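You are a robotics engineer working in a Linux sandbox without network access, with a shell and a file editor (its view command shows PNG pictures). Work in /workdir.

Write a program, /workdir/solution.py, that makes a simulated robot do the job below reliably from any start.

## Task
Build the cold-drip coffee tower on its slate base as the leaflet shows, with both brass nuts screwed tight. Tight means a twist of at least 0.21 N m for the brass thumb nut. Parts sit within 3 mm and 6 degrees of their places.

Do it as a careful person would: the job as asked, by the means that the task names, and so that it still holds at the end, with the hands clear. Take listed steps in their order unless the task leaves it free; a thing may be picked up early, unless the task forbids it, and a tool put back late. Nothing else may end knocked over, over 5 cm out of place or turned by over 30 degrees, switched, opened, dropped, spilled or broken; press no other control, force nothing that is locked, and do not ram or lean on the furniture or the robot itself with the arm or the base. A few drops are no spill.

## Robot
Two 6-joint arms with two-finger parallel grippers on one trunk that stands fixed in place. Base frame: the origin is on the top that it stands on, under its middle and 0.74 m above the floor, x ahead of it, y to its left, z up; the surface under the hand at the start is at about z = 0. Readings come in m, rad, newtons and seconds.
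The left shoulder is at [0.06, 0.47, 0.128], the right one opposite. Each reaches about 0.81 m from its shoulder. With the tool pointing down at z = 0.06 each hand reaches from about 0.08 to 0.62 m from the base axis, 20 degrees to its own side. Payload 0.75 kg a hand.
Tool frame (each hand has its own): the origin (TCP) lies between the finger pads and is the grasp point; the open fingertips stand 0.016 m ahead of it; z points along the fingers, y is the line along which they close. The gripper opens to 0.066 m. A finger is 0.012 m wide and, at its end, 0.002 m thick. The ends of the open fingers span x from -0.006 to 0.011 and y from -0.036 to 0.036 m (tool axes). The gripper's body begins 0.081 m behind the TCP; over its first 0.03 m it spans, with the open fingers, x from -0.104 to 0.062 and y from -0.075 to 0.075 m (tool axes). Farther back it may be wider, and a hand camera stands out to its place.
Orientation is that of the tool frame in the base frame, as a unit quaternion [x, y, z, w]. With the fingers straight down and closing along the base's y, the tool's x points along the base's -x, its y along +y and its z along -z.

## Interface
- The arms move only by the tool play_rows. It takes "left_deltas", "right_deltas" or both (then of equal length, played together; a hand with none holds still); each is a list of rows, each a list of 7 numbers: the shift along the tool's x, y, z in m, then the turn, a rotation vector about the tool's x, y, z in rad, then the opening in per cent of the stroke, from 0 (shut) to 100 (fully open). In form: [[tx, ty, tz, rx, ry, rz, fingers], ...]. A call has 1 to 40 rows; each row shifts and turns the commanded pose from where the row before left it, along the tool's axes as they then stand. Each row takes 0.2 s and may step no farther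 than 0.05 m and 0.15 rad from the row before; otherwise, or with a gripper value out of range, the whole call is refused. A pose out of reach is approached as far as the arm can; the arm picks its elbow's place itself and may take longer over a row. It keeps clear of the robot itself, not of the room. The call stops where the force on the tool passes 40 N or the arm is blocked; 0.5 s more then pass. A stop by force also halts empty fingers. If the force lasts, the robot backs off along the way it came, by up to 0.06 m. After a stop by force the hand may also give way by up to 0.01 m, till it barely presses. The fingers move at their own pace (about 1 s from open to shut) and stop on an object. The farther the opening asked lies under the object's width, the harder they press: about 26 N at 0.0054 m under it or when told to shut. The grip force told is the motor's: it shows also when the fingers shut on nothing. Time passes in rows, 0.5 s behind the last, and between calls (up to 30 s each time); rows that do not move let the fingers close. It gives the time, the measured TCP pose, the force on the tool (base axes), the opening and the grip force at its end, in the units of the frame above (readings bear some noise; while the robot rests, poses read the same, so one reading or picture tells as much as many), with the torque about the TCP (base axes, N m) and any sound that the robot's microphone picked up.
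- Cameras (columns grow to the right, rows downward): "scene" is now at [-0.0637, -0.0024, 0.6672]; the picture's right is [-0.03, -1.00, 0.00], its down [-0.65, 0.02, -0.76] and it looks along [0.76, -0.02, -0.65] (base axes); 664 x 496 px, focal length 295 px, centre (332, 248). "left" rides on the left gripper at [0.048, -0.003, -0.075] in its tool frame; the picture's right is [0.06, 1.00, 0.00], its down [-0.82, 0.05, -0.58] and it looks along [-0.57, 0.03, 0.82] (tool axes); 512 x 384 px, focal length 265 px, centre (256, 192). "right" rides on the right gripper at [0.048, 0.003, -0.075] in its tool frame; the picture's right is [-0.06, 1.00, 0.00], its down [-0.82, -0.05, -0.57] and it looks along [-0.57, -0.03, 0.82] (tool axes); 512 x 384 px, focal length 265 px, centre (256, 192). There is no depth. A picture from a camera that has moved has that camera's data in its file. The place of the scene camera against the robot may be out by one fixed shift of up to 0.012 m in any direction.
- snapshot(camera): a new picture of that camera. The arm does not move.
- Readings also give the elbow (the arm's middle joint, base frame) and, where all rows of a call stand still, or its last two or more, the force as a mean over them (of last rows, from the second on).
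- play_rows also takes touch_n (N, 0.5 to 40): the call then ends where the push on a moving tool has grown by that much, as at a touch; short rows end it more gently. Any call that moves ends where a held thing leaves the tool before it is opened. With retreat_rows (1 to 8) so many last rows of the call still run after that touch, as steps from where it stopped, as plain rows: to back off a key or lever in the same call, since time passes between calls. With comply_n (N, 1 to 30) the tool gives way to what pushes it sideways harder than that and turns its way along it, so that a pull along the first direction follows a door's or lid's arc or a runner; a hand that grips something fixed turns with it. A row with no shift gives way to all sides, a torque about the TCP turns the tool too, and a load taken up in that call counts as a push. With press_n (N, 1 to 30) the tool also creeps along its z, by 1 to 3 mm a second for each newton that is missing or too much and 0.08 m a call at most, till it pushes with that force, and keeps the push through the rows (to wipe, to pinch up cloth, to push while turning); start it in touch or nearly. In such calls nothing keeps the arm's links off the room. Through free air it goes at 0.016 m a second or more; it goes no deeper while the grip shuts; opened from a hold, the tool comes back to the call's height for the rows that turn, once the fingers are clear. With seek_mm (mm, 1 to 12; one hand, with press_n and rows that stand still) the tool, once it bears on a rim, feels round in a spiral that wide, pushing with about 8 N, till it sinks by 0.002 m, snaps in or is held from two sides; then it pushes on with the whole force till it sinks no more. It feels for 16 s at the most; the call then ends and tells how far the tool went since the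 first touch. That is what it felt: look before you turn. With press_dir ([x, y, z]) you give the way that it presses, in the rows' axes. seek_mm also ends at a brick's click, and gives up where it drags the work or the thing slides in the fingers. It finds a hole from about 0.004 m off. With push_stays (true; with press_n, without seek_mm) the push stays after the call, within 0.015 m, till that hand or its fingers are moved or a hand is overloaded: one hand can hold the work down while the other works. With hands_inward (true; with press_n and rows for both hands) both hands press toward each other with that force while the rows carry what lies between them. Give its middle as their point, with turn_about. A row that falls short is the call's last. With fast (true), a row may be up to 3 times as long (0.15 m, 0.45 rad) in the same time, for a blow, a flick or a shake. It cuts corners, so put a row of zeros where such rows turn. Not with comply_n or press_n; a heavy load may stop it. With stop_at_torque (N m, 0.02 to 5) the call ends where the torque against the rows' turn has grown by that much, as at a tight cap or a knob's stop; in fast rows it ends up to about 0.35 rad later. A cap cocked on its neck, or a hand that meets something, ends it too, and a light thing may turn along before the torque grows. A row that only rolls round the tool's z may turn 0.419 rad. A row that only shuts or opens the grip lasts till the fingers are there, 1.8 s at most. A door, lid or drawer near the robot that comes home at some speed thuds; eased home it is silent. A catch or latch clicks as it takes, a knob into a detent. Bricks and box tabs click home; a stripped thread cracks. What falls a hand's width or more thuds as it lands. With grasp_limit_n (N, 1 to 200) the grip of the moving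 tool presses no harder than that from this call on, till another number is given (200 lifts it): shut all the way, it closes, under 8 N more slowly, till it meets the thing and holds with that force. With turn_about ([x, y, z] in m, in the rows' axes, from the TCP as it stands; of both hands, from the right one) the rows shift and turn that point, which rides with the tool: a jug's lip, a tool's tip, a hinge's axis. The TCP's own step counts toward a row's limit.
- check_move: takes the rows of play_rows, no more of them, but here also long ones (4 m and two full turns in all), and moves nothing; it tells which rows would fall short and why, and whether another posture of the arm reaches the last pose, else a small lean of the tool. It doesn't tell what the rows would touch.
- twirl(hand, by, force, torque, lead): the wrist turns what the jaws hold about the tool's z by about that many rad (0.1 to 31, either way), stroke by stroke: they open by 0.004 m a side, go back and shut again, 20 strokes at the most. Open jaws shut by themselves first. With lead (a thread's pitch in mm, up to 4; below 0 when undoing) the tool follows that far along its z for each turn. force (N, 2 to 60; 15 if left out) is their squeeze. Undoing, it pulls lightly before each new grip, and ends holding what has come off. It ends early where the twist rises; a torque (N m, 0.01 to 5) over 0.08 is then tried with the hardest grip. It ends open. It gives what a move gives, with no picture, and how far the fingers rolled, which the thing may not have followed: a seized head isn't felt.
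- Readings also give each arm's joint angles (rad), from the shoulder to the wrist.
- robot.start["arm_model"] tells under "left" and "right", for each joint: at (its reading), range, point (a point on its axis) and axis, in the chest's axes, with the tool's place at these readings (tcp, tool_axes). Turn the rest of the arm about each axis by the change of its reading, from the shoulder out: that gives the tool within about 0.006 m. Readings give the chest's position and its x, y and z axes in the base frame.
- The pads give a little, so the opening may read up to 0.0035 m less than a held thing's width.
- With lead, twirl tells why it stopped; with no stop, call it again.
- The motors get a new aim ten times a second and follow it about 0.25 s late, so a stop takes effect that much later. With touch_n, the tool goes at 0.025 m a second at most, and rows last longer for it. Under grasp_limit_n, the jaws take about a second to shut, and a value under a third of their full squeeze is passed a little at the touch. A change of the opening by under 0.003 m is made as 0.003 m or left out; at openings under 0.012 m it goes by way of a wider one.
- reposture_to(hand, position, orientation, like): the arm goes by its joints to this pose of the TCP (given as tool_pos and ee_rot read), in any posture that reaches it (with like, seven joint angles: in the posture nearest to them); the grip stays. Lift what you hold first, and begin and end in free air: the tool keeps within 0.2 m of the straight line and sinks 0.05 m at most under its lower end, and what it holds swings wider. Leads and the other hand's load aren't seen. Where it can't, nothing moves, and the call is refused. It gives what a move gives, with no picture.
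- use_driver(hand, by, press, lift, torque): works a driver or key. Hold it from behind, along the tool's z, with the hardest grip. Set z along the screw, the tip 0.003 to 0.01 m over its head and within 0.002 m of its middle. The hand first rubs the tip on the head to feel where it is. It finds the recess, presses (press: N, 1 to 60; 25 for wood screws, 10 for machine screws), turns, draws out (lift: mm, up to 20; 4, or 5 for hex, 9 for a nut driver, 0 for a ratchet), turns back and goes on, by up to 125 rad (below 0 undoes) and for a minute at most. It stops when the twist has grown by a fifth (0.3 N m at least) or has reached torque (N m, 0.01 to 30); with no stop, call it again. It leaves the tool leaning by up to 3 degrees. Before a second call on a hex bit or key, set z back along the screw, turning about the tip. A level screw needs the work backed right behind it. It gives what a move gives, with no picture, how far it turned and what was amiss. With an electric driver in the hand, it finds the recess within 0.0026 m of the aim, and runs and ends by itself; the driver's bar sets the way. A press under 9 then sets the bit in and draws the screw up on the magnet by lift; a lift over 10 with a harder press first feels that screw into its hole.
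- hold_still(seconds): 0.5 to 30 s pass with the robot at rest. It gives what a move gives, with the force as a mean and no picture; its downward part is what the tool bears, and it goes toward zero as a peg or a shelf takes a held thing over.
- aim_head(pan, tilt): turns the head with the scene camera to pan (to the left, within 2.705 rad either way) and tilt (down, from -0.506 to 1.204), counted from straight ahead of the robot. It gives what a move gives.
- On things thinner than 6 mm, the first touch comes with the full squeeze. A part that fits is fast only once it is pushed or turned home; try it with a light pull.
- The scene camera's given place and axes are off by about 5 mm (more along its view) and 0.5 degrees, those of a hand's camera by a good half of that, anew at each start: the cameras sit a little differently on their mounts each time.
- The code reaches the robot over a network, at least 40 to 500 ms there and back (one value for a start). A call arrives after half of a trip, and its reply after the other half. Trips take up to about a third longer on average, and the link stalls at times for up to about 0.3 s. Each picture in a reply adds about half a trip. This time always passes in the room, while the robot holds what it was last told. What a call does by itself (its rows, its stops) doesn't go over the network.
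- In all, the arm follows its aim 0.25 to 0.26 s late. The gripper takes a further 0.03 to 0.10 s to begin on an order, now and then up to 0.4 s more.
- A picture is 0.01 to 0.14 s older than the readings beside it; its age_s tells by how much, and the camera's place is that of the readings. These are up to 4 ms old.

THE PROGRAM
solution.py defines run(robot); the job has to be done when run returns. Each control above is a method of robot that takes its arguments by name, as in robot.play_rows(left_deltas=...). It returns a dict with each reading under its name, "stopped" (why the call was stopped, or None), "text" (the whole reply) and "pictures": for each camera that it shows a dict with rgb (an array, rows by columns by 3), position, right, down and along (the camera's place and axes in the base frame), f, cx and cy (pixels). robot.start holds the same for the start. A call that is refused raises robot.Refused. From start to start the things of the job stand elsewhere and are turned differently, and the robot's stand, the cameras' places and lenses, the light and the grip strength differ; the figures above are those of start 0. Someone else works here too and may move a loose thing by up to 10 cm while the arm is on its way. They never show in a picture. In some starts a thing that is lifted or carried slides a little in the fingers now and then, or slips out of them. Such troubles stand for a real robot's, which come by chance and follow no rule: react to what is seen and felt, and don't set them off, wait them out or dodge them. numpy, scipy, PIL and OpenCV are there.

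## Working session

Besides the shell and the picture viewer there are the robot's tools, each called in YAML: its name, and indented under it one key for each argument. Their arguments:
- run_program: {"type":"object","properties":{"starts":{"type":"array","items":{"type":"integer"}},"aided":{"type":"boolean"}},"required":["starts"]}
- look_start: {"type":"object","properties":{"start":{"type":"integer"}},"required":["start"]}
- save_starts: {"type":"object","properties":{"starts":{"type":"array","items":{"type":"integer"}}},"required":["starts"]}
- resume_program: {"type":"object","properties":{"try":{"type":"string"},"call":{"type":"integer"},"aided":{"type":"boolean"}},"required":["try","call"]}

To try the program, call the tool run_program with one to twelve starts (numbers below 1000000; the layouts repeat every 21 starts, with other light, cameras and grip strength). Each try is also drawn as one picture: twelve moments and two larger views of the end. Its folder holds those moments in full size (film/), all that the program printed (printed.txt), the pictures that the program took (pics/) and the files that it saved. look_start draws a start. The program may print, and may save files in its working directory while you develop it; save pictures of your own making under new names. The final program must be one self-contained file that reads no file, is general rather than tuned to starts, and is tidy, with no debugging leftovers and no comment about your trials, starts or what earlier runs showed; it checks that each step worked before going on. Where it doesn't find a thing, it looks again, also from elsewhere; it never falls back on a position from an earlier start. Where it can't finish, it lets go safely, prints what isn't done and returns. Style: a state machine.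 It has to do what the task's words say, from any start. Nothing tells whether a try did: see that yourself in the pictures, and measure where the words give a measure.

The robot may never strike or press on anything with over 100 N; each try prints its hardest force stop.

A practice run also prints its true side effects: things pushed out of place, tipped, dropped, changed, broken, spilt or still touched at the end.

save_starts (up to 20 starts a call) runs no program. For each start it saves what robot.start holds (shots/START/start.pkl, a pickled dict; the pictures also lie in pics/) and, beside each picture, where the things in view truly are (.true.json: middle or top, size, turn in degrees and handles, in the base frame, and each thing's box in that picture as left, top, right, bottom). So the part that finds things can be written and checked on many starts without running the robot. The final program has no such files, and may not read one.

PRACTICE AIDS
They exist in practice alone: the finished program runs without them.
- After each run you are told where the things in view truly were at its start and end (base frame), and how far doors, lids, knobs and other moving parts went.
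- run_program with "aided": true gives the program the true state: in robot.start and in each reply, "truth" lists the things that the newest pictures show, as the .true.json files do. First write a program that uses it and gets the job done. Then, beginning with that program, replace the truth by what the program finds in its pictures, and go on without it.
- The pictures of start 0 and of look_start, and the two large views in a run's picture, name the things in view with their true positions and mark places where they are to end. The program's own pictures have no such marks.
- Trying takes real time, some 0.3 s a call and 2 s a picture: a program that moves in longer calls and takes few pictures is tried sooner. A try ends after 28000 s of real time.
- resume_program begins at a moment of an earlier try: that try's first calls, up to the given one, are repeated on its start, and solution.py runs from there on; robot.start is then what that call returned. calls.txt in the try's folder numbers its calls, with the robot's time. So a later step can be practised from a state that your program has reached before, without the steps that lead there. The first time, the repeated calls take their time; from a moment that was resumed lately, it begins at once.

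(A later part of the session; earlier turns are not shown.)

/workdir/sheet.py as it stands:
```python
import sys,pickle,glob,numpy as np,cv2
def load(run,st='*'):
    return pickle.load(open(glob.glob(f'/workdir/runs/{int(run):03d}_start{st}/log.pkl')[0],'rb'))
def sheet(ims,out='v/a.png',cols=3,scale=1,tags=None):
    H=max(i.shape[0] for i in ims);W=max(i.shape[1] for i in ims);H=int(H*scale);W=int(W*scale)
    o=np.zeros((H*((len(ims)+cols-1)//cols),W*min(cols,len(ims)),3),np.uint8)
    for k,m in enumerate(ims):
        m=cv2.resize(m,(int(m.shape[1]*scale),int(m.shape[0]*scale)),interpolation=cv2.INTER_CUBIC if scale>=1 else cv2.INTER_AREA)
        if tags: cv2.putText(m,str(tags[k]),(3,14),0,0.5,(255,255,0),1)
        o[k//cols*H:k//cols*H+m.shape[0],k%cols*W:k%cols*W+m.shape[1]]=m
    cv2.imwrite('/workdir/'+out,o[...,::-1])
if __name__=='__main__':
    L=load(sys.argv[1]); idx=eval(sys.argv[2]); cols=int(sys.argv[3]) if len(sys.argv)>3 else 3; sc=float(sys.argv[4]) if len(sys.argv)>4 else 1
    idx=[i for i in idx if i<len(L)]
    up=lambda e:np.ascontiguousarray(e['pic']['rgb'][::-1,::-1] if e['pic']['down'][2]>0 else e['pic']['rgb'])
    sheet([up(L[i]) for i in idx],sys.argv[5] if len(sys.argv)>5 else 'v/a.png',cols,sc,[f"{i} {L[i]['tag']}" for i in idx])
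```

run_program:
  starts: [76,77,78,79,80,81,82,87,94,96]
  aided: false

```text
start 76: the program ran to its end; ended at 3068 s after 1093 calls; force stops 1, the hardest at 40 N; side effects: none; picture: runs/060_start76/film.png
truly, at the start (base frame, m): slate tower base middle [0.575, 0.0, 0.013], turned 173.0 degrees; cherry post middle [0.55, -0.36, 0.026], turned 98.0 degrees; cherry post middle [0.543, -0.31, 0.026], turned 98.0 degrees; wide tower shelf middle [0.54, -0.24, 0.021], turned -172.0 degrees; narrow tower shelf middle [0.529, -0.161, 0.021], turned -172.0 degrees; amber glass carafe middle [0.426, 0.216, 0.04], turned -162.0 degrees; china funnel middle [0.527, 0.208, 0.024], turned 97.0 degrees; glass brewing beaker middle [0.426, 0.293, 0.032], turned 97.0 degrees; steel coffee sieve middle [0.515, 0.305, 0.029], turned 97.0 degrees; drip spreader middle [0.646, 0.234, 0.021], turned 89.0 degrees; brass dripper middle [0.502, 0.402, 0.031], turned 97.0 degrees; blue water globe middle [0.413, 0.391, 0.043], turned 97.0 degrees; cherry globe stopper middle [0.587, 0.413, 0.022], turned 97.0 degrees; brass thumb nut middle [0.649, 0.39, 0.009], turned 37.0 degrees; brass thumb nut middle [0.576, 0.326, 0.017], turned -43.0 degrees; coffee tower leaflet middle [0.239, -0.002, 0.133], turned 97.0 degrees
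truly, at the end (base frame, m): slate tower base middle [0.476, 0.021, 0.013], turned -120.0 degrees; cherry post middle [0.444, -0.036, 0.119], turned -33.0 degrees; cherry post middle [0.509, 0.077, 0.119], turned -33.0 degrees; wide tower shelf middle [0.476, 0.021, 0.132], turned -120.0 degrees; narrow tower shelf middle [0.477, 0.02, 0.211], turned -120.0 degrees; amber glass carafe middle [0.477, 0.02, 0.052], turned 103.0 degrees; china funnel middle [0.477, 0.02, 0.083], turned 42.0 degrees; glass brewing beaker middle [0.476, 0.021, 0.128], turned 6.0 degrees; steel coffee sieve middle [0.475, 0.021, 0.141], turned -2.0 degrees; drip spreader middle [0.474, 0.021, 0.166], turned 43.0 degrees; brass dripper middle [0.476, 0.021, 0.21], turned -21.0 degrees; blue water globe middle [0.476, 0.021, 0.254], turned 124.0 degrees; cherry globe stopper middle [0.475, 0.021, 0.295], turned 82.0 degrees; brass thumb nut middle [0.444, -0.036, 0.226], turned -83.0 degrees; brass thumb nut middle [0.509, 0.077, 0.226], turned -81.0 degrees; small red t-shirt middle [0.611, -0.69, 0.039], its own corners (two of the hem, then the upper outer ends) [[0.656, -0.678, 0.007], [0.614, -0.677, 0.005], [0.556, -0.624, 0.005], [0.644, -0.788, 0.005]], the middle of its top edge [0.56, -0.71, 0.011], 20% lying open
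HAUL: the left arm fell short: stopped in row 6 (left hand): the force on the tool passed its limit at 40 N (the readings are from after the stop); the commanded pose is now the measured one
The post is in place.
The post is in place.
The carafe is in place.
The funnel is in place.
The wide shelf is in place.
The beaker is in place.
The sieve is in place.
The spreader is in place.
The narrow shelf is in place.
SCREW: the left arm fell short: stopped in row 5 (left hand): the held thing left the tool; the commanded pose is now the measured one
The nut is in place.
The nut is in place.
The dripper is in place.
The globe is in place.
The stopper is in place.
The tower is built.

start 77: the program ran to its end; ended at 3524 s after 1068 calls; force stops 0; side effects: none; picture: runs/060_start77/film.png
truly, at the start (base frame, m): slate tower base middle [0.5, 0.067, 0.013], turned 99.0 degrees; cherry post middle [0.5, -0.378, 0.026], turned 98.0 degrees; cherry post middle [0.493, -0.328, 0.026], turned 98.0 degrees; wide tower shelf middle [0.49, -0.258, 0.021], turned -172.0 degrees; narrow tower shelf middle [0.479, -0.179, 0.021], turned -172.0 degrees; amber glass carafe middle [0.348, 0.226, 0.037], turned 81.0 degrees; china funnel middle [0.624, 0.073, 0.015], turned -152.0 degrees; glass brewing beaker middle [0.397, 0.322, 0.032], turned 95.0 degrees; steel coffee sieve middle [0.574, 0.316, 0.028], turned 96.0 degrees; drip spreader middle [0.58, 0.24, 0.022], turned 95.0 degrees; brass dripper middle [0.527, 0.465, 0.025], turned -58.0 degrees; blue water globe middle [0.388, 0.42, 0.043], turned 95.0 degrees; cherry globe stopper middle [0.563, 0.435, 0.022], turned 95.0 degrees; brass thumb nut middle [0.414, 0.49, 0.009], turned -91.0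 degrees; brass thumb nut middle [0.502, 0.373, 0.017], turned 45.0 degrees; coffee tower leaflet middle [0.193, 0.029, 0.133], turned 90.0 degrees
truly, at the end (base frame, m): slate tower base middle [0.467, 0.049, 0.013], turned 75.0 degrees; cherry post middle [0.484, 0.112, 0.119], turned -16.0 degrees; cherry post middle [0.451, -0.013, 0.119], turned -16.0 degrees; wide tower shelf middle [0.467, 0.049, 0.132], turned -105.0 degrees; narrow tower shelf middle [0.467, 0.049, 0.212], turned -104.0 degrees; amber glass carafe middle [0.467, 0.049, 0.052], turned -131.0 degrees; china funnel middle [0.468, 0.049, 0.083], turned -88.0 degrees; glass brewing beaker middle [0.466, 0.049, 0.128], turned 12.0 degrees; steel coffee sieve middle [0.465, 0.048, 0.141], turned 42.0 degrees; drip spreader middle [0.465, 0.048, 0.166], turned 45.0 degrees; brass dripper middle [0.468, 0.049, 0.21], turned -45.0 degrees; blue water globe middle [0.468, 0.05, 0.254], turned 135.0 degrees; cherry globe stopper middle [0.467, 0.049, 0.295], turned 97.0 degrees; brass thumb nut middle [0.483, 0.112, 0.226], turned -98.0 degrees; brass thumb nut middle [0.451, -0.013, 0.226], turned 59.0 degrees; small red t-shirt middle [0.542, -0.667, 0.039], its own corners (two of the hem, then the upper outer ends) [[0.587, -0.658, 0.007], [0.545, -0.655, 0.005], [0.49, -0.599, 0.005], [0.57, -0.767, 0.005]], the middle of its top edge [0.49, -0.686, 0.011], 20% lying open
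The post is in place.
The post is in place.
TAKE: the left arm fell short: out of reach
The carafe is in place.
The funnel is in place.
The wide shelf is in place.
The beaker is in place.
The sieve is in place.
The spreader is in place.
The narrow shelf is in place.
TAKE: the jaws missed the nut
The nut is in place.
The nut is in place.
The dripper is in place.
The globe is in place.
The stopper is in place.
The tower is built.

start 78: the program ran to its end; ended at 2478 s after 889 calls; force stops 0; side effects: none; picture: runs/060_start78/film.png
truly, at the start (base frame, m): slate tower base middle [0.456, 0.063, 0.013], turned -175.0 degrees; cherry post middle [0.604, -0.335, 0.026], turned 105.0 degrees; cherry post middle [0.591, -0.287, 0.026], turned 105.0 degrees; wide tower shelf middle [0.58, -0.217, 0.021], turned -165.0 degrees; narrow tower shelf middle [0.56, -0.14, 0.021], turned -165.0 degrees; amber glass carafe middle [0.303, 0.155, 0.034], turned 73.0 degrees; china funnel middle [0.4, 0.207, 0.023], turned -88.0 degrees; glass brewing beaker middle [0.257, 0.275, 0.023], turned 13.0 degrees; steel coffee sieve middle [0.435, 0.318, 0.029], turned 103.0 degrees; drip spreader middle [0.54, 0.242, 0.022], turned 103.0 degrees; brass dripper middle [0.413, 0.413, 0.031], turned 103.0 degrees; blue water globe middle [0.304, 0.449, 0.028], turned -167.0 degrees; cherry globe stopper middle [0.496, 0.432, 0.022], turned 103.0 degrees; brass thumb nut middle [0.515, 0.507, 0.009], turned 152.0 degrees; brass thumb nut middle [0.511, 0.366, 0.017], turned 103.0 degrees; tower glassware board middle [0.431, 0.317, 0.021], turned 103.0 degrees
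truly, at the end (base frame, m): slate tower base middle [0.401, 0.021, 0.013], turned -163.0 degrees; cherry post middle [0.462, 0.04, 0.119], turned 17.0 degrees; cherry post middle [0.339, 0.001, 0.119], turned 16.0 degrees; wide tower shelf middle [0.401, 0.021, 0.132], turned -163.0 degrees; narrow tower shelf middle [0.401, 0.021, 0.212], turned -162.0 degrees; amber glass carafe middle [0.4, 0.021, 0.052], turned 138.0 degrees; china funnel middle [0.399, 0.022, 0.083], turned 157.0 degrees; glass brewing beaker middle [0.401, 0.02, 0.128], turned 135.0 degrees; steel coffee sieve middle [0.4, 0.02, 0.141], turned 125.0 degrees; drip spreader middle [0.4, 0.021, 0.166], turned 86.0 degrees; brass dripper middle [0.401, 0.021, 0.211], turned 151.0 degrees; blue water globe middle [0.401, 0.022, 0.255], turned 43.0 degrees; cherry globe stopper middle [0.4, 0.022, 0.294], turned 98.0 degrees; brass thumb nut middle [0.339, 0.001, 0.226], turned 129.0 degrees; brass thumb nut middle [0.462, 0.04, 0.226], turned 10.0 degrees; small red t-shirt middle [0.631, -0.662, 0.039], its own corners (two of the hem, then the upper outer ends) [[0.675, -0.646, 0.007], [0.633, -0.649, 0.005], [0.57, -0.602, 0.005], [0.674, -0.757, 0.005]], the middle of its top edge [0.582, -0.688, 0.011], 20% lying open
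The post is in place.
The post is in place.
The carafe is in place.
The funnel is in place.
The wide shelf is in place.
The beaker is in place.
The sieve is in place.
The spreader is in place.
The narrow shelf is in place.
The nut is in place.
The nut is in place.
TAKE: the dripper has slipped out of the hand
The dripper is in place.
The globe is in place.
The stopper is in place.
The tower is built.

start 79: the program ran to its end; ended at 3072 s after 1068 calls; force stops 0; side effects: none; picture: runs/060_start79/film.png
truly, at the start (base frame, m): slate tower base middle [0.534, -0.029, 0.013], turned -150.0 degrees; cherry post middle [0.543, -0.393, 0.026], turned 90.0 degrees; cherry post middle [0.543, -0.343, 0.026], turned 90.0 degrees; wide tower shelf middle [0.55, -0.273, 0.021], turned 180.0 degrees; narrow tower shelf middle [0.551, -0.193, 0.021], turned 180.0 degrees; amber glass carafe middle [0.455, 0.117, 0.04], turned 30.0 degrees; china funnel middle [0.55, 0.157, 0.024], turned 93.0 degrees; glass brewing beaker middle [0.386, 0.244, 0.023], turned -95.0 degrees; steel coffee sieve middle [0.467, 0.426, 0.02], turned 148.0 degrees; drip spreader middle [0.686, 0.153, 0.017], turned -131.0 degrees; brass dripper middle [0.579, 0.308, 0.025], turned -30.0 degrees; blue water globe middle [0.481, 0.329, 0.042], turned 179.0 degrees; cherry globe stopper middle [0.625, 0.357, 0.022], turned 93.0 degrees; brass thumb nut middle [0.681, 0.3, 0.01], turned 63.0 degrees; brass thumb nut middle [0.628, 0.289, 0.017], turned 93.0 degrees; coffee tower leaflet middle [0.238, -0.051, 0.133], turned 87.0 degrees
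truly, at the end (base frame, m): slate tower base middle [0.457, -0.007, 0.013], turned -173.0 degrees; cherry post middle [0.393, -0.015, 0.119], turned 5.0 degrees; cherry post middle [0.521, 0.002, 0.119], turned 7.0 degrees; wide tower shelf middle [0.457, -0.006, 0.132], turned -173.0 degrees; narrow tower shelf middle [0.457, -0.007, 0.212], turned -173.0 degrees; amber glass carafe middle [0.457, -0.006, 0.052], turned 67.0 degrees; china funnel middle [0.457, -0.007, 0.083], turned -1.0 degrees; glass brewing beaker middle [0.457, -0.007, 0.128], turned -103.0 degrees; steel coffee sieve middle [0.457, -0.007, 0.141], turned 151.0 degrees; drip spreader middle [0.457, -0.007, 0.166], turned 175.0 degrees; brass dripper middle [0.457, -0.006, 0.211], turned -96.0 degrees; blue water globe middle [0.457, -0.006, 0.255], turned -142.0 degrees; cherry globe stopper middle [0.457, -0.007, 0.294], turned 95.0 degrees; brass thumb nut middle [0.521, 0.002, 0.226], turned -8.0 degrees; brass thumb nut middle [0.393, -0.015, 0.226], turned 66.0 degrees; small red t-shirt middle [0.568, -0.744, 0.039], its own corners (two of the hem, then the upper outer ends) [[0.614, -0.736, 0.007], [0.573, -0.731, 0.005], [0.519, -0.674, 0.005], [0.594, -0.845, 0.005]], the middle of its top edge [0.516, -0.761, 0.011], 20% lying open
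The post is in place.
The post is in place.
The carafe is in place.
The funnel is in place.
The wide shelf is in place.
The beaker is in place.
The sieve is in place.
The spreader is in place.
The narrow shelf is in place.
The nut is in place.
The nut is in place.
TAKE: the dripper has slipped out of the hand
The dripper is in place.
The globe is in place.
The stopper is in place.
The tower is built.

start 80: the program ran to its end; ended at 3209 s after 1140 calls; force stops 1, the hardest at 40 N; side effects: none; picture: runs/060_start80/film.png
truly, at the start (base frame, m): slate tower base middle [0.565, 0.029, 0.013], turned -23.0 degrees; cherry post middle [0.521, -0.408, 0.026], turned 89.0 degrees; cherry post middle [0.521, -0.358, 0.026], turned 89.0 degrees; wide tower shelf middle [0.529, -0.288, 0.021], turned 179.0 degrees; narrow tower shelf middle [0.53, -0.208, 0.021], turned 179.0 degrees; amber glass carafe middle [0.222, 0.427, 0.032], turned 146.0 degrees; china funnel middle [0.51, 0.191, 0.024], turned 90.0 degrees; glass brewing beaker middle [0.42, 0.29, 0.032], turned 90.0 degrees; steel coffee sieve middle [0.556, 0.463, 0.02], turned -89.0 degrees; drip spreader middle [0.645, 0.184, 0.017], turned -2.0 degrees; brass dripper middle [0.546, 0.341, 0.025], turned 31.0 degrees; blue water globe middle [0.42, 0.388, 0.043], turned 90.0 degrees; cherry globe stopper middle [0.595, 0.387, 0.022], turned 90.0 degrees; brass thumb nut middle [0.473, 0.459, 0.009], turned 78.0 degrees; brass thumb nut middle [0.595, 0.319, 0.017], turned 90.0 degrees; small red t-shirt middle [0.475, -0.709, 0.039], its own corners (two of the hem, then the upper outer ends) [[0.521, -0.703, 0.007], [0.48, -0.697, 0.005], [0.429, -0.637, 0.005],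 [0.495, -0.811, 0.005]], the middle of its top edge [0.422, -0.723, 0.011], 20% lying open
truly, at the end (base frame, m): slate tower base middle [0.447, -0.025, 0.013], turned 4.0 degrees; cherry post middle [0.511, -0.019, 0.119], turned 4.0 degrees; cherry post middle [0.383, -0.029, 0.119], turned 2.0 degrees; wide tower shelf middle [0.447, -0.025, 0.132], turned -176.0 degrees; narrow tower shelf middle [0.447, -0.025, 0.212], turned -175.0 degrees; amber glass carafe middle [0.447, -0.024, 0.052], turned -149.0 degrees; china funnel middle [0.446, -0.024, 0.083], turned -33.0 degrees; glass brewing beaker middle [0.447, -0.025, 0.128], turned -81.0 degrees; steel coffee sieve middle [0.447, -0.025, 0.141], turned -110.0 degrees; drip spreader middle [0.448, -0.025, 0.166], turned -56.0 degrees; brass dripper middle [0.447, -0.025, 0.211], turned 116.0 degrees; blue water globe middle [0.447, -0.024, 0.255], turned 124.0 degrees; cherry globe stopper middle [0.446, -0.025, 0.294], turned 90.0 degrees; brass thumb nut middle [0.511, -0.019, 0.226], turned 95.0 degrees; brass thumb nut middle [0.383, -0.029, 0.226], turned 28.0 degrees; small red t-shirt middle [0.475, -0.709, 0.039], its own corners (two of the hem, then the upper outer ends) [[0.521, -0.703, 0.007], [0.48, -0.697, 0.005], [0.429, -0.637, 0.005], [0.495, -0.811, 0.005]], the middle of its top edge [0.422, -0.723, 0.011], 20% lying open
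HAUL: the left arm fell short: stopped in row 3 (left hand): the force on the tool passed its limit at 40 N (the readings are from after the stop); the commanded pose is now the measured one
The post is in place.
The post is in place.
The carafe is in place.
The funnel is in place.
The wide shelf is in place.
The beaker is in place.
The sieve is in place.
The spreader is in place.
The narrow shelf is in place.
The nut is in place.
The nut is in place.
The dripper is in place.
The globe is in place.
The stopper is in place.
The tower is built.

start 81: the program ran to its end; ended at 3177 s after 1076 calls; force stops 0; side effects: none; picture: runs/060_start81/film.png
truly, at the start (base frame, m): slate tower base middle [0.555, -0.052, 0.013], turned -20.0 degrees; cherry post middle [0.541, -0.429, 0.026], turned 98.0 degrees; cherry post middle [0.534, -0.38, 0.026], turned 98.0 degrees; wide tower shelf middle [0.531, -0.309, 0.021], turned -172.0 degrees; narrow tower shelf middle [0.519, -0.23, 0.021], turned -172.0 degrees; amber glass carafe middle [0.38, 0.15, 0.04], turned 27.0 degrees; china funnel middle [0.506, 0.143, 0.024], turned 92.0 degrees; glass brewing beaker middle [0.294, 0.337, 0.023], turned 167.0 degrees; steel coffee sieve middle [0.502, 0.241, 0.029], turned 92.0 degrees; drip spreader middle [0.635, 0.09, 0.013], turned -159.0 degrees; blue water globe middle [0.407, 0.336, 0.043], turned 94.0 degrees; cherry globe stopper middle [0.583, 0.343, 0.022], turned 92.0 degrees; brass thumb nut middle [0.646, 0.194, 0.014], turned 95.0 degrees; brass thumb nut middle [0.586, 0.275, 0.017], turned 92.0 degrees; coffee tower leaflet middle [0.197, -0.091, 0.133], turned 93.0 degrees; tower frame board middle [0.533, -0.324, 0.008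], turned 98.0 degrees
truly, at the end (base frame, m): slate tower base middle [0.44, -0.02, 0.013], turned 23.0 degrees; cherry post middle [0.499, 0.005, 0.119], turned -68.0 degrees; cherry post middle [0.381, -0.045, 0.119], turned 21.0 degrees; wide tower shelf middle [0.44, -0.02, 0.132], turned -157.0 degrees; narrow tower shelf middle [0.44, -0.02, 0.212], turned -156.0 degrees; amber glass carafe middle [0.44, -0.019, 0.052], turned 36.0 degrees; china funnel middle [0.439, -0.019, 0.083], turned 10.0 degrees; glass brewing beaker middle [0.44, -0.019, 0.128], turned -155.0 degrees; steel coffee sieve middle [0.439, -0.019, 0.141], turned 108.0 degrees; drip spreader middle [0.438, -0.019, 0.166], turned -170.0 degrees; brass dripper middle [0.44, -0.02, 0.211], turned 128.0 degrees; blue water globe middle [0.441, -0.019, 0.255], turned 19.0 degrees; cherry globe stopper middle [0.441, -0.02, 0.295], turned 84.0 degrees; brass thumb nut middle [0.381, -0.045, 0.226], turned -76.0 degrees; brass thumb nut middle [0.499, 0.005, 0.226], turned 81.0 degrees; small red t-shirt middle [0.51, -0.758, 0.039], its own corners (two of the hem, then the upper outer ends) [[0.556, -0.75, 0.007], [0.515, -0.745, 0.005], [0.462, -0.687, 0.005], [0.534, -0.859, 0.005]], the middle of its top edge [0.458, -0.774, 0.011], 20% lying open
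The post is in place.
The post is in place.
The carafe is in place.
The funnel is in place.
The wide shelf is in place.
The beaker is in place.
The sieve is in place.
The spreader is in place.
The narrow shelf is in place.
The nut is in place.
TAKE: the nut is not where it was
The nut is in place.
The dripper is in place.
The globe is in place.
The stopper is in place.
The tower is built.

start 82: the program ran to its end; ended at 2503 s after 889 calls; force stops 0; side effects: none; picture: runs/060_start82/film.png
truly, at the start (base frame, m): slate tower base middle [0.485, -0.042, 0.013], turned 161.0 degrees; cherry post middle [0.504, -0.423, 0.026], turned 108.0 degrees; cherry post middle [0.488, -0.375, 0.026], turned 108.0 degrees; wide tower shelf middle [0.473, -0.306, 0.021], turned -162.0 degrees; narrow tower shelf middle [0.448, -0.23, 0.021], turned -162.0 degrees; amber glass carafe middle [0.397, 0.122, 0.04], turned -77.0 degrees; china funnel middle [0.492, 0.149, 0.024], turned 92.0 degrees; glass brewing beaker middle [0.399, 0.244, 0.032], turned 92.0 degrees; steel coffee sieve middle [0.489, 0.247, 0.029], turned 92.0 degrees; drip spreader middle [0.609, 0.102, 0.018], turned -123.0 degrees; brass dripper middle [0.505, 0.313, 0.03], turned -80.0 degrees; blue water globe middle [0.396, 0.342, 0.043], turned 92.0 degrees; cherry globe stopper middle [0.571, 0.347, 0.022], turned 92.0 degrees; brass thumb nut middle [0.509, 0.418, 0.009], turned 34.0 degrees; brass thumb nut middle [0.573, 0.28, 0.017], turned 92.0 degrees; coffee tower leaflet middle [0.184, -0.022, 0.133], turned 92.0 degrees
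truly, at the end (base frame, m): slate tower base middle [0.43, -0.042, 0.013], turned -173.0 degrees; cherry post middle [0.365, -0.05, 0.119], turned 5.0 degrees; cherry post middle [0.494, -0.033, 0.119], turned 6.0 degrees; wide tower shelf middle [0.43, -0.042, 0.132], turned -172.0 degrees; narrow tower shelf middle [0.429, -0.042, 0.211], turned -173.0 degrees; amber glass carafe middle [0.43, -0.041, 0.052], turned -30.0 degrees; china funnel middle [0.43, -0.041, 0.083], turned -17.0 degrees; glass brewing beaker middle [0.43, -0.042, 0.128], turned -52.0 degrees; steel coffee sieve middle [0.43, -0.041, 0.141], turned 107.0 degrees; drip spreader middle [0.43, -0.042, 0.166], turned -151.0 degrees; brass dripper middle [0.43, -0.041, 0.21], turned -71.0 degrees; blue water globe middle [0.429, -0.041, 0.254], turned 124.0 degrees; cherry globe stopper middle [0.428, -0.042, 0.296], turned 81.0 degrees; brass thumb nut middle [0.494, -0.033, 0.226], turned 57.0 degrees; brass thumb nut middle [0.365, -0.05, 0.226], turned 92.0 degrees; small red t-shirt middle [0.49, -0.752, 0.039], its own corners (two of the hem, then the upper outer ends) [[0.536, -0.745, 0.007], [0.494, -0.74, 0.005], [0.442, -0.682, 0.005], [0.513, -0.853, 0.005]], the middle of its top edge [0.437, -0.768, 0.011], 20% lying open
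The post is in place.
The post is in place.
The carafe is in place.
The funnel is in place.
The wide shelf is in place.
The beaker is in place.
The sieve is in place.
The spreader is in place.
The narrow shelf is in place.
The nut is in place.
The nut is in place.
The dripper is in place.
The globe is in place.
The stopper is in place.
The tower is built.

start 87: the program ran to its end; ended at 2821 s after 972 calls; force stops 0; side effects: none; picture: runs/060_start87/film.png
truly, at the start (base frame, m): slate tower base middle [0.587, 0.032, 0.013], turned -21.0 degrees; cherry post middle [0.611, -0.379, 0.026], turned 115.0 degrees; cherry post middle [0.59, -0.334, 0.026], turned 115.0 degrees; wide tower shelf middle [0.566, -0.268, 0.021], turned -155.0 degrees; narrow tower shelf middle [0.532, -0.196, 0.021], turned -155.0 degrees; amber glass carafe middle [0.428, 0.181, 0.04], turned 99.0 degrees; china funnel middle [0.517, 0.195, 0.024], turned 99.0 degrees; glass brewing beaker middle [0.412, 0.277, 0.032], turned 99.0 degrees; steel coffee sieve middle [0.374, 0.442, 0.02], turned -164.0 degrees; drip spreader middle [0.601, 0.209, 0.022], turned 99.0 degrees; brass dripper middle [0.485, 0.389, 0.031], turned 99.0 degrees; blue water globe middle [0.453, 0.329, 0.035], turned -131.0 degrees; cherry globe stopper middle [0.568, 0.403, 0.022], turned 99.0 degrees; brass thumb nut middle [0.589, 0.276, 0.017], turned 99.0 degrees; brass thumb nut middle [0.586, 0.326, 0.017], turned -44.0 degrees; small red t-shirt middle [0.633, -0.698, 0.039], its own corners (two of the hem, then the upper outer ends) [[0.678, -0.685, 0.007], [0.636, -0.685, 0.005], [0.576, -0.634, 0.005], [0.67, -0.795, 0.005]], the middle of its top edge [0.583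, -0.721, 0.011], 20% lying open
truly, at the end (base frame, m): slate tower base middle [0.445, -0.014, 0.013], turned 12.0 degrees; cherry post middle [0.508, 0.0, 0.119], turned 12.0 degrees; cherry post middle [0.382, -0.028, 0.119], turned 11.0 degrees; wide tower shelf middle [0.445, -0.015, 0.132], turned -167.0 degrees; narrow tower shelf middle [0.445, -0.014, 0.212], turned -167.0 degrees; amber glass carafe middle [0.445, -0.014, 0.052], turned 155.0 degrees; china funnel middle [0.445, -0.014, 0.083], turned -8.0 degrees; glass brewing beaker middle [0.445, -0.015, 0.128], turned 173.0 degrees; steel coffee sieve middle [0.445, -0.016, 0.141], turned -139.0 degrees; drip spreader middle [0.445, -0.017, 0.166], turned 88.0 degrees; brass dripper middle [0.445, -0.015, 0.211], turned 106.0 degrees; blue water globe middle [0.445, -0.014, 0.255], turned 174.0 degrees; cherry globe stopper middle [0.445, -0.015, 0.295], turned 90.0 degrees; brass thumb nut middle [0.382, -0.028, 0.226], turned 115.0 degrees; small red t-shirt middle [0.633, -0.698, 0.039], its own corners (two of the hem, then the upper outer ends) [[0.678, -0.685, 0.007], [0.636, -0.685, 0.005], [0.576, -0.634, 0.005], [0.67, -0.795, 0.005]], the middle of its top edge [0.583, -0.721, 0.011], 20% lying open
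PUT: the post has shifted in the hand
The post is in place.
The post is in place.
The carafe is in place.
The funnel is in place.
The wide shelf is in place.
The beaker is in place.
The sieve is in place.
The spreader is in place.
The narrow shelf is in place.
The nut is in place.
The nut is in place.
The dripper is in place.
The globe is in place.
The stopper is in place.
The tower is built.

start 94: the program ran to its end; ended at 2368 s after 861 calls; force stops 0; side effects: none; picture: runs/060_start94/film.png
truly, at the start (base frame, m): slate tower base middle [0.496, 0.002, 0.013], turned 76.0 degrees; cherry post middle [0.563, -0.433, 0.026], turned 103.0 degrees; cherry post middle [0.552, -0.385, 0.026], turned 103.0 degrees; wide tower shelf middle [0.543, -0.315, 0.021], turned -167.0 degrees; narrow tower shelf middle [0.526, -0.237, 0.021], turned -167.0 degrees; amber glass carafe middle [0.349, 0.262, 0.036], turned 108.0 degrees; china funnel middle [0.646, 0.077, 0.015], turned 135.0 degrees; glass brewing beaker middle [0.268, 0.37, 0.023], turned 27.0 degrees; steel coffee sieve middle [0.506, 0.277, 0.029], turned 95.0 degrees; drip spreader middle [0.6, 0.187, 0.022], turned 95.0 degrees; brass dripper middle [0.525, 0.352, 0.03], turned 1.0 degrees; blue water globe middle [0.459, 0.34, 0.042], turned 1.0 degrees; cherry globe stopper middle [0.582, 0.382, 0.022], turned 95.0 degrees; brass thumb nut middle [0.579, 0.457, 0.009], turned -110.0 degrees; brass thumb nut middle [0.588, 0.314, 0.017], turned 95.0 degrees; coffee tower leaflet middle [0.217, -0.039, 0.133], turned 94.0 degrees
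truly, at the end (base frame, m): slate tower base middle [0.412, -0.029, 0.013], turned 72.0 degrees; cherry post middle [0.392, -0.09, 0.119], turned -20.0 degrees; cherry post middle [0.431, 0.033, 0.119], turned -18.0 degrees; wide tower shelf middle [0.411, -0.029, 0.132], turned -107.0 degrees; narrow tower shelf middle [0.411, -0.029, 0.211], turned -107.0 degrees; amber glass carafe middle [0.412, -0.028, 0.052], turned -22.0 degrees; china funnel middle [0.411, -0.029, 0.083], turned 143.0 degrees; glass brewing beaker middle [0.411, -0.029, 0.128], turned 12.0 degrees; steel coffee sieve middle [0.411, -0.029, 0.141], turned 11.0 degrees; drip spreader middle [0.411, -0.03, 0.166], turned 44.0 degrees; brass dripper middle [0.412, -0.029, 0.21], turned 9.0 degrees; blue water globe middle [0.411, -0.029, 0.254], turned 25.0 degrees; cherry globe stopper middle [0.41, -0.029, 0.294], turned 88.0 degrees; brass thumb nut middle [0.431, 0.033, 0.226], turned -114.0 degrees; brass thumb nut middle [0.392, -0.09, 0.226], turned 100.0 degrees; small red t-shirt middle [0.567, -0.721, 0.039], its own corners (two of the hem, then the upper outer ends) [[0.613, -0.711, 0.007], [0.571, -0.708, 0.005], [0.515, -0.653, 0.005], [0.597, -0.82, 0.005]], the middle of its top edge [0.516, -0.74, 0.011], 20% lying open
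The post is in place.
The post is in place.
The carafe is in place.
The funnel is in place.
The wide shelf is in place.
The beaker is in place.
The sieve is in place.
The spreader is in place.
The narrow shelf is in place.
The nut is in place.
The nut is in place.
The dripper is in place.
The globe is in place.
The stopper is in place.
The tower is built.

start 96: the program ran to its end; ended at 2806 s after 985 calls; force stops 0; side effects: none; picture: runs/060_start96/film.png
truly, at the start (base frame, m): slate tower base middle [0.501, 0.051, 0.013], turned -66.0 degrees; cherry post middle [0.45, -0.327, 0.026], turned 89.0 degrees; cherry post middle [0.452, -0.277, 0.026], turned 89.0 degrees; wide tower shelf middle [0.46, -0.207, 0.021], turned 179.0 degrees; narrow tower shelf middle [0.462, -0.127, 0.021], turned 179.0 degrees; amber glass carafe middle [0.4, 0.281, 0.04], turned -166.0 degrees; china funnel middle [0.516, 0.232, 0.024], turned 90.0 degrees; glass brewing beaker middle [0.242, 0.466, 0.023], turned -176.0 degrees; steel coffee sieve middle [0.656, 0.467, 0.024], turned -56.0 degrees; drip spreader middle [0.641, 0.037, 0.013], turned -179.0 degrees; brass dripper middle [0.504, 0.524, 0.022], turned 22.0 degrees; blue water globe middle [0.426, 0.428, 0.043], turned 90.0 degrees; cherry globe stopper middle [0.575, 0.462, 0.021], turned 170.0 degrees; brass thumb nut middle [0.58, 0.313, 0.017], turned 4.0 degrees; brass thumb nut middle [0.558, 0.358, 0.017], turned 93.0 degrees; coffee tower leaflet middle [0.196, 0.07, 0.133], turned 88.0 degrees
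truly, at the end (base frame, m): slate tower base middle [0.441, 0.064, 0.013], turned -90.0 degrees; cherry post middle [0.44, 0.128, 0.119], turned -1.0 degrees; cherry post middle [0.441, -0.001, 0.119], turned -2.0 degrees; wide tower shelf middle [0.441, 0.064, 0.132], turned -89.0 degrees; narrow tower shelf middle [0.441, 0.063, 0.211], turned -89.0 degrees; amber glass carafe middle [0.442, 0.063, 0.052], turned 139.0 degrees; china funnel middle [0.442, 0.064, 0.083], turned 95.0 degrees; glass brewing beaker middle [0.441, 0.064, 0.128], turned 18.0 degrees; steel coffee sieve middle [0.441, 0.063, 0.141], turned -82.0 degrees; drip spreader middle [0.441, 0.062, 0.166], turned -131.0 degrees; brass dripper middle [0.441, 0.063, 0.21], turned 163.0 degrees; blue water globe middle [0.44, 0.063, 0.254], turned 103.0 degrees; cherry globe stopper middle [0.44, 0.063, 0.294], turned 153.0 degrees; brass thumb nut middle [0.441, -0.001, 0.226], turned 29.0 degrees; brass thumb nut middle [0.44, 0.128, 0.226], turned 103.0 degrees; small red t-shirt middle [0.487, -0.669, 0.039], its own corners (two of the hem, then the upper outer ends) [[0.533, -0.663, 0.007], [0.492, -0.656, 0.005], [0.441, -0.597, 0.005], [0.507, -0.771, 0.005]], the middle of its top edge [0.434, -0.683, 0.011], 20% lying open
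The post is in place.
The post is in place.
The carafe is in place.
The funnel is in place.
The wide shelf is in place.
TAKE: the beaker is not where it was
The beaker is in place.
The sieve is in place.
The spreader is in place.
The narrow shelf is in place.
The nut is in place.
The nut is in place.
TAKE: there is no free way for the left arm
The dripper is in place.
The globe is in place.
The stopper is in place.
The tower is built.
```

```bash
cd /workdir && cmp solution.py good_v2.txt && echo same; cat endn.py; ls runs/060_start87 | head; ls runs/060_start87/pics | tail -8; ls runs/060_start87/film; export OMP_NUM_THREADS=1; python3 endn.py 060 "{87:(0.508,0.0)}"
```

```text
same
import sys,glob,json,cv2,os,numpy as np
from sheet import sheet
run=int(sys.argv[1]); B=eval(sys.argv[2]); ims=[];tags=[]
for s,(x,y) in B.items():
    fs=sorted(glob.glob('runs/%03d_start%d/pics/*.png'%(run,s)),key=lambda f:int(os.path.basename(f).split('_')[0])); o=[]
    for f in fs:
        j=json.load(open(f[:-3]+'json')); R=np.array([j['right'],j['down'],j['along']]); c=np.array([x,y,.226]); d=c-j['position']; P=R@d; px=P[:2]/P[2]*j['f']+(j['cx'],j['cy'])
        if .12<P[2]<.18 and abs(px[0]-256)<50 and 40<px[1]<250 and -d[2]/np.linalg.norm(d)<.6: o.append((f,px,.035/P[2]*j['f'],j))
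    f,p,h,j=o[-1]; m=cv2.imread(f)[...,::-1]; a=np.degrees(np.arctan2(j['right'][2],-j['down'][2]))
    M=cv2.getRotationMatrix2D(tuple(map(float,p)),a,150/h); M[:,2]+=(150,130)-p
    ims.append(cv2.warpAffine((255*(m/255.)**.75).astype(np.uint8),M,(300,300),flags=cv2.INTER_CUBIC)); tags.append('%d %s'%(s,os.path.basename(f)[:-4]))
sheet(ims,cols=5,tags=tags)
calls.txt
film
film.png
pics
printed.txt
solution.py
986_left.json
986_left.png
993_left.json
993_left.png
997_left.json
997_left.png
999_left.json
999_left.png
00_0s.png
01_60s.png
02_157s.png
03_293s.png
04_445s.png
05_680s.png
06_946s.png
07_1231s.png
08_1535s.png
09_1892s.png
10_2331s.png
11_2821s.png
```

View /workdir/runs/060_start87/film.png

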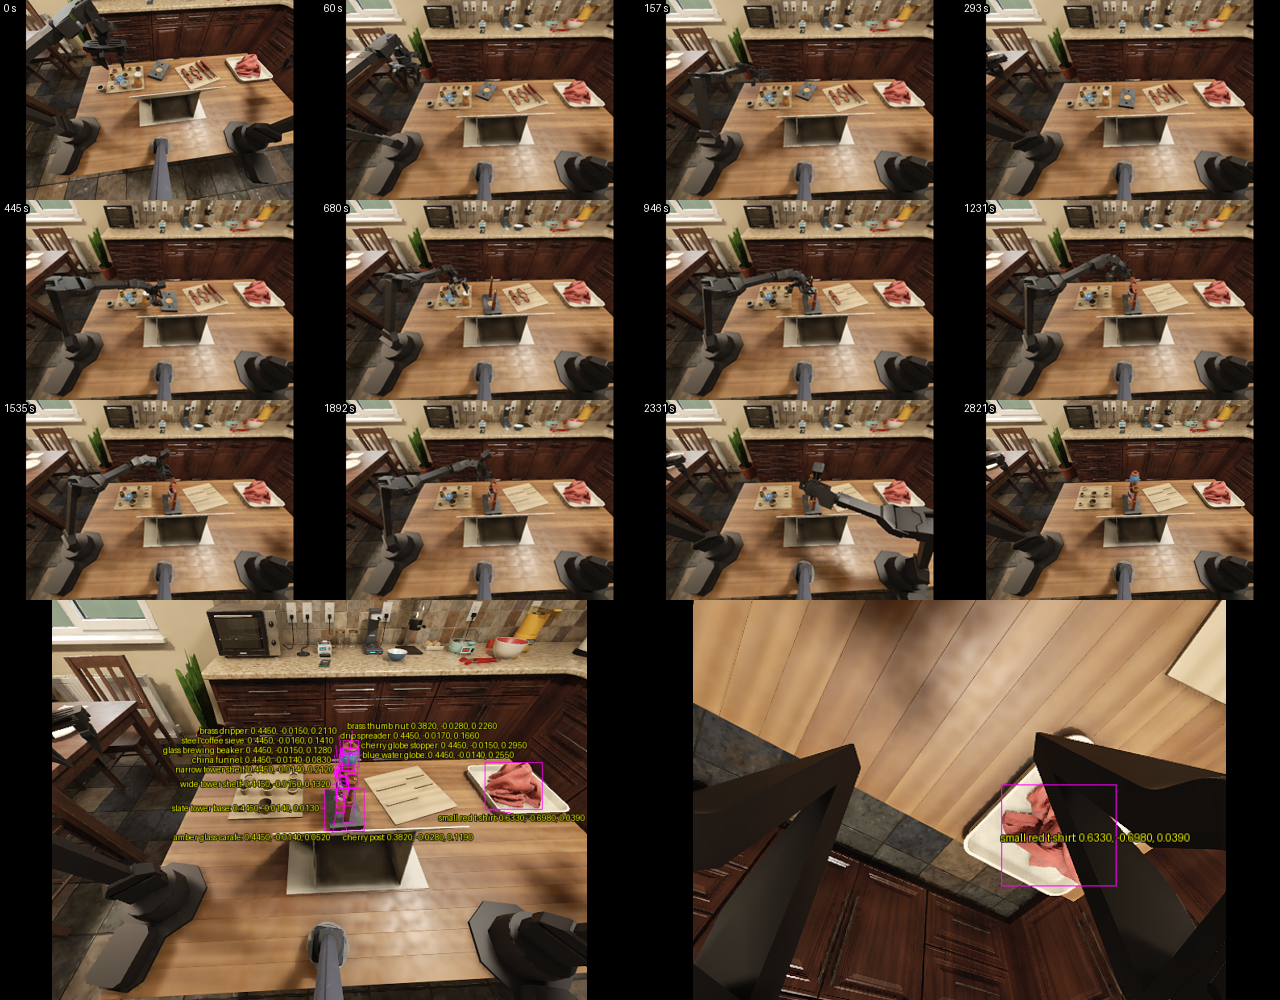

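View /workdir/v/a.png

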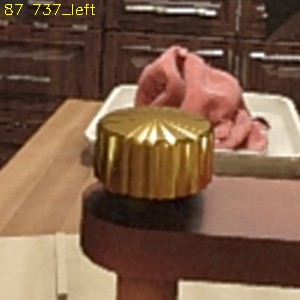

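```bash
cd /workdir && head -5 runs/060_start76/calls.txt | cut -c1-400; grep -n -i "left the tool" runs/060_start7[689]/calls.txt | cut -c1-400; grep -n "def \|^class " src/*.py | sed -n 1,400p | grep -i -n "screw\|tight\|nut\|inspect\|verify\|check"
```

```text
1 1.2 s aim_head
2 1.3 s snapshot
3 5.8 s play_rows
4 14.5 s play_rows
5 15.9 s play_rows
134:src/38_finding.py:114:    def bore(self, nut):
207:src/45_planning.py:284:def best_stroke(arms, nut, things):
256:src/60_skills.py:24:    def check_ends(self, view, nut):
260:src/60_skills.py:57:    def check_load(self, arm, lookout=None):
278:src/60_skills.py:257:    def __init__(self, shop, nut, seat):
285:src/60_skills.py:303:    def tighten(self):
286:src/60_skills.py:311:    def screw_home(self):
303:src/70_machine.py:166:    def screw(self):
305:src/70_machine.py:183:    def inspect(self):
```

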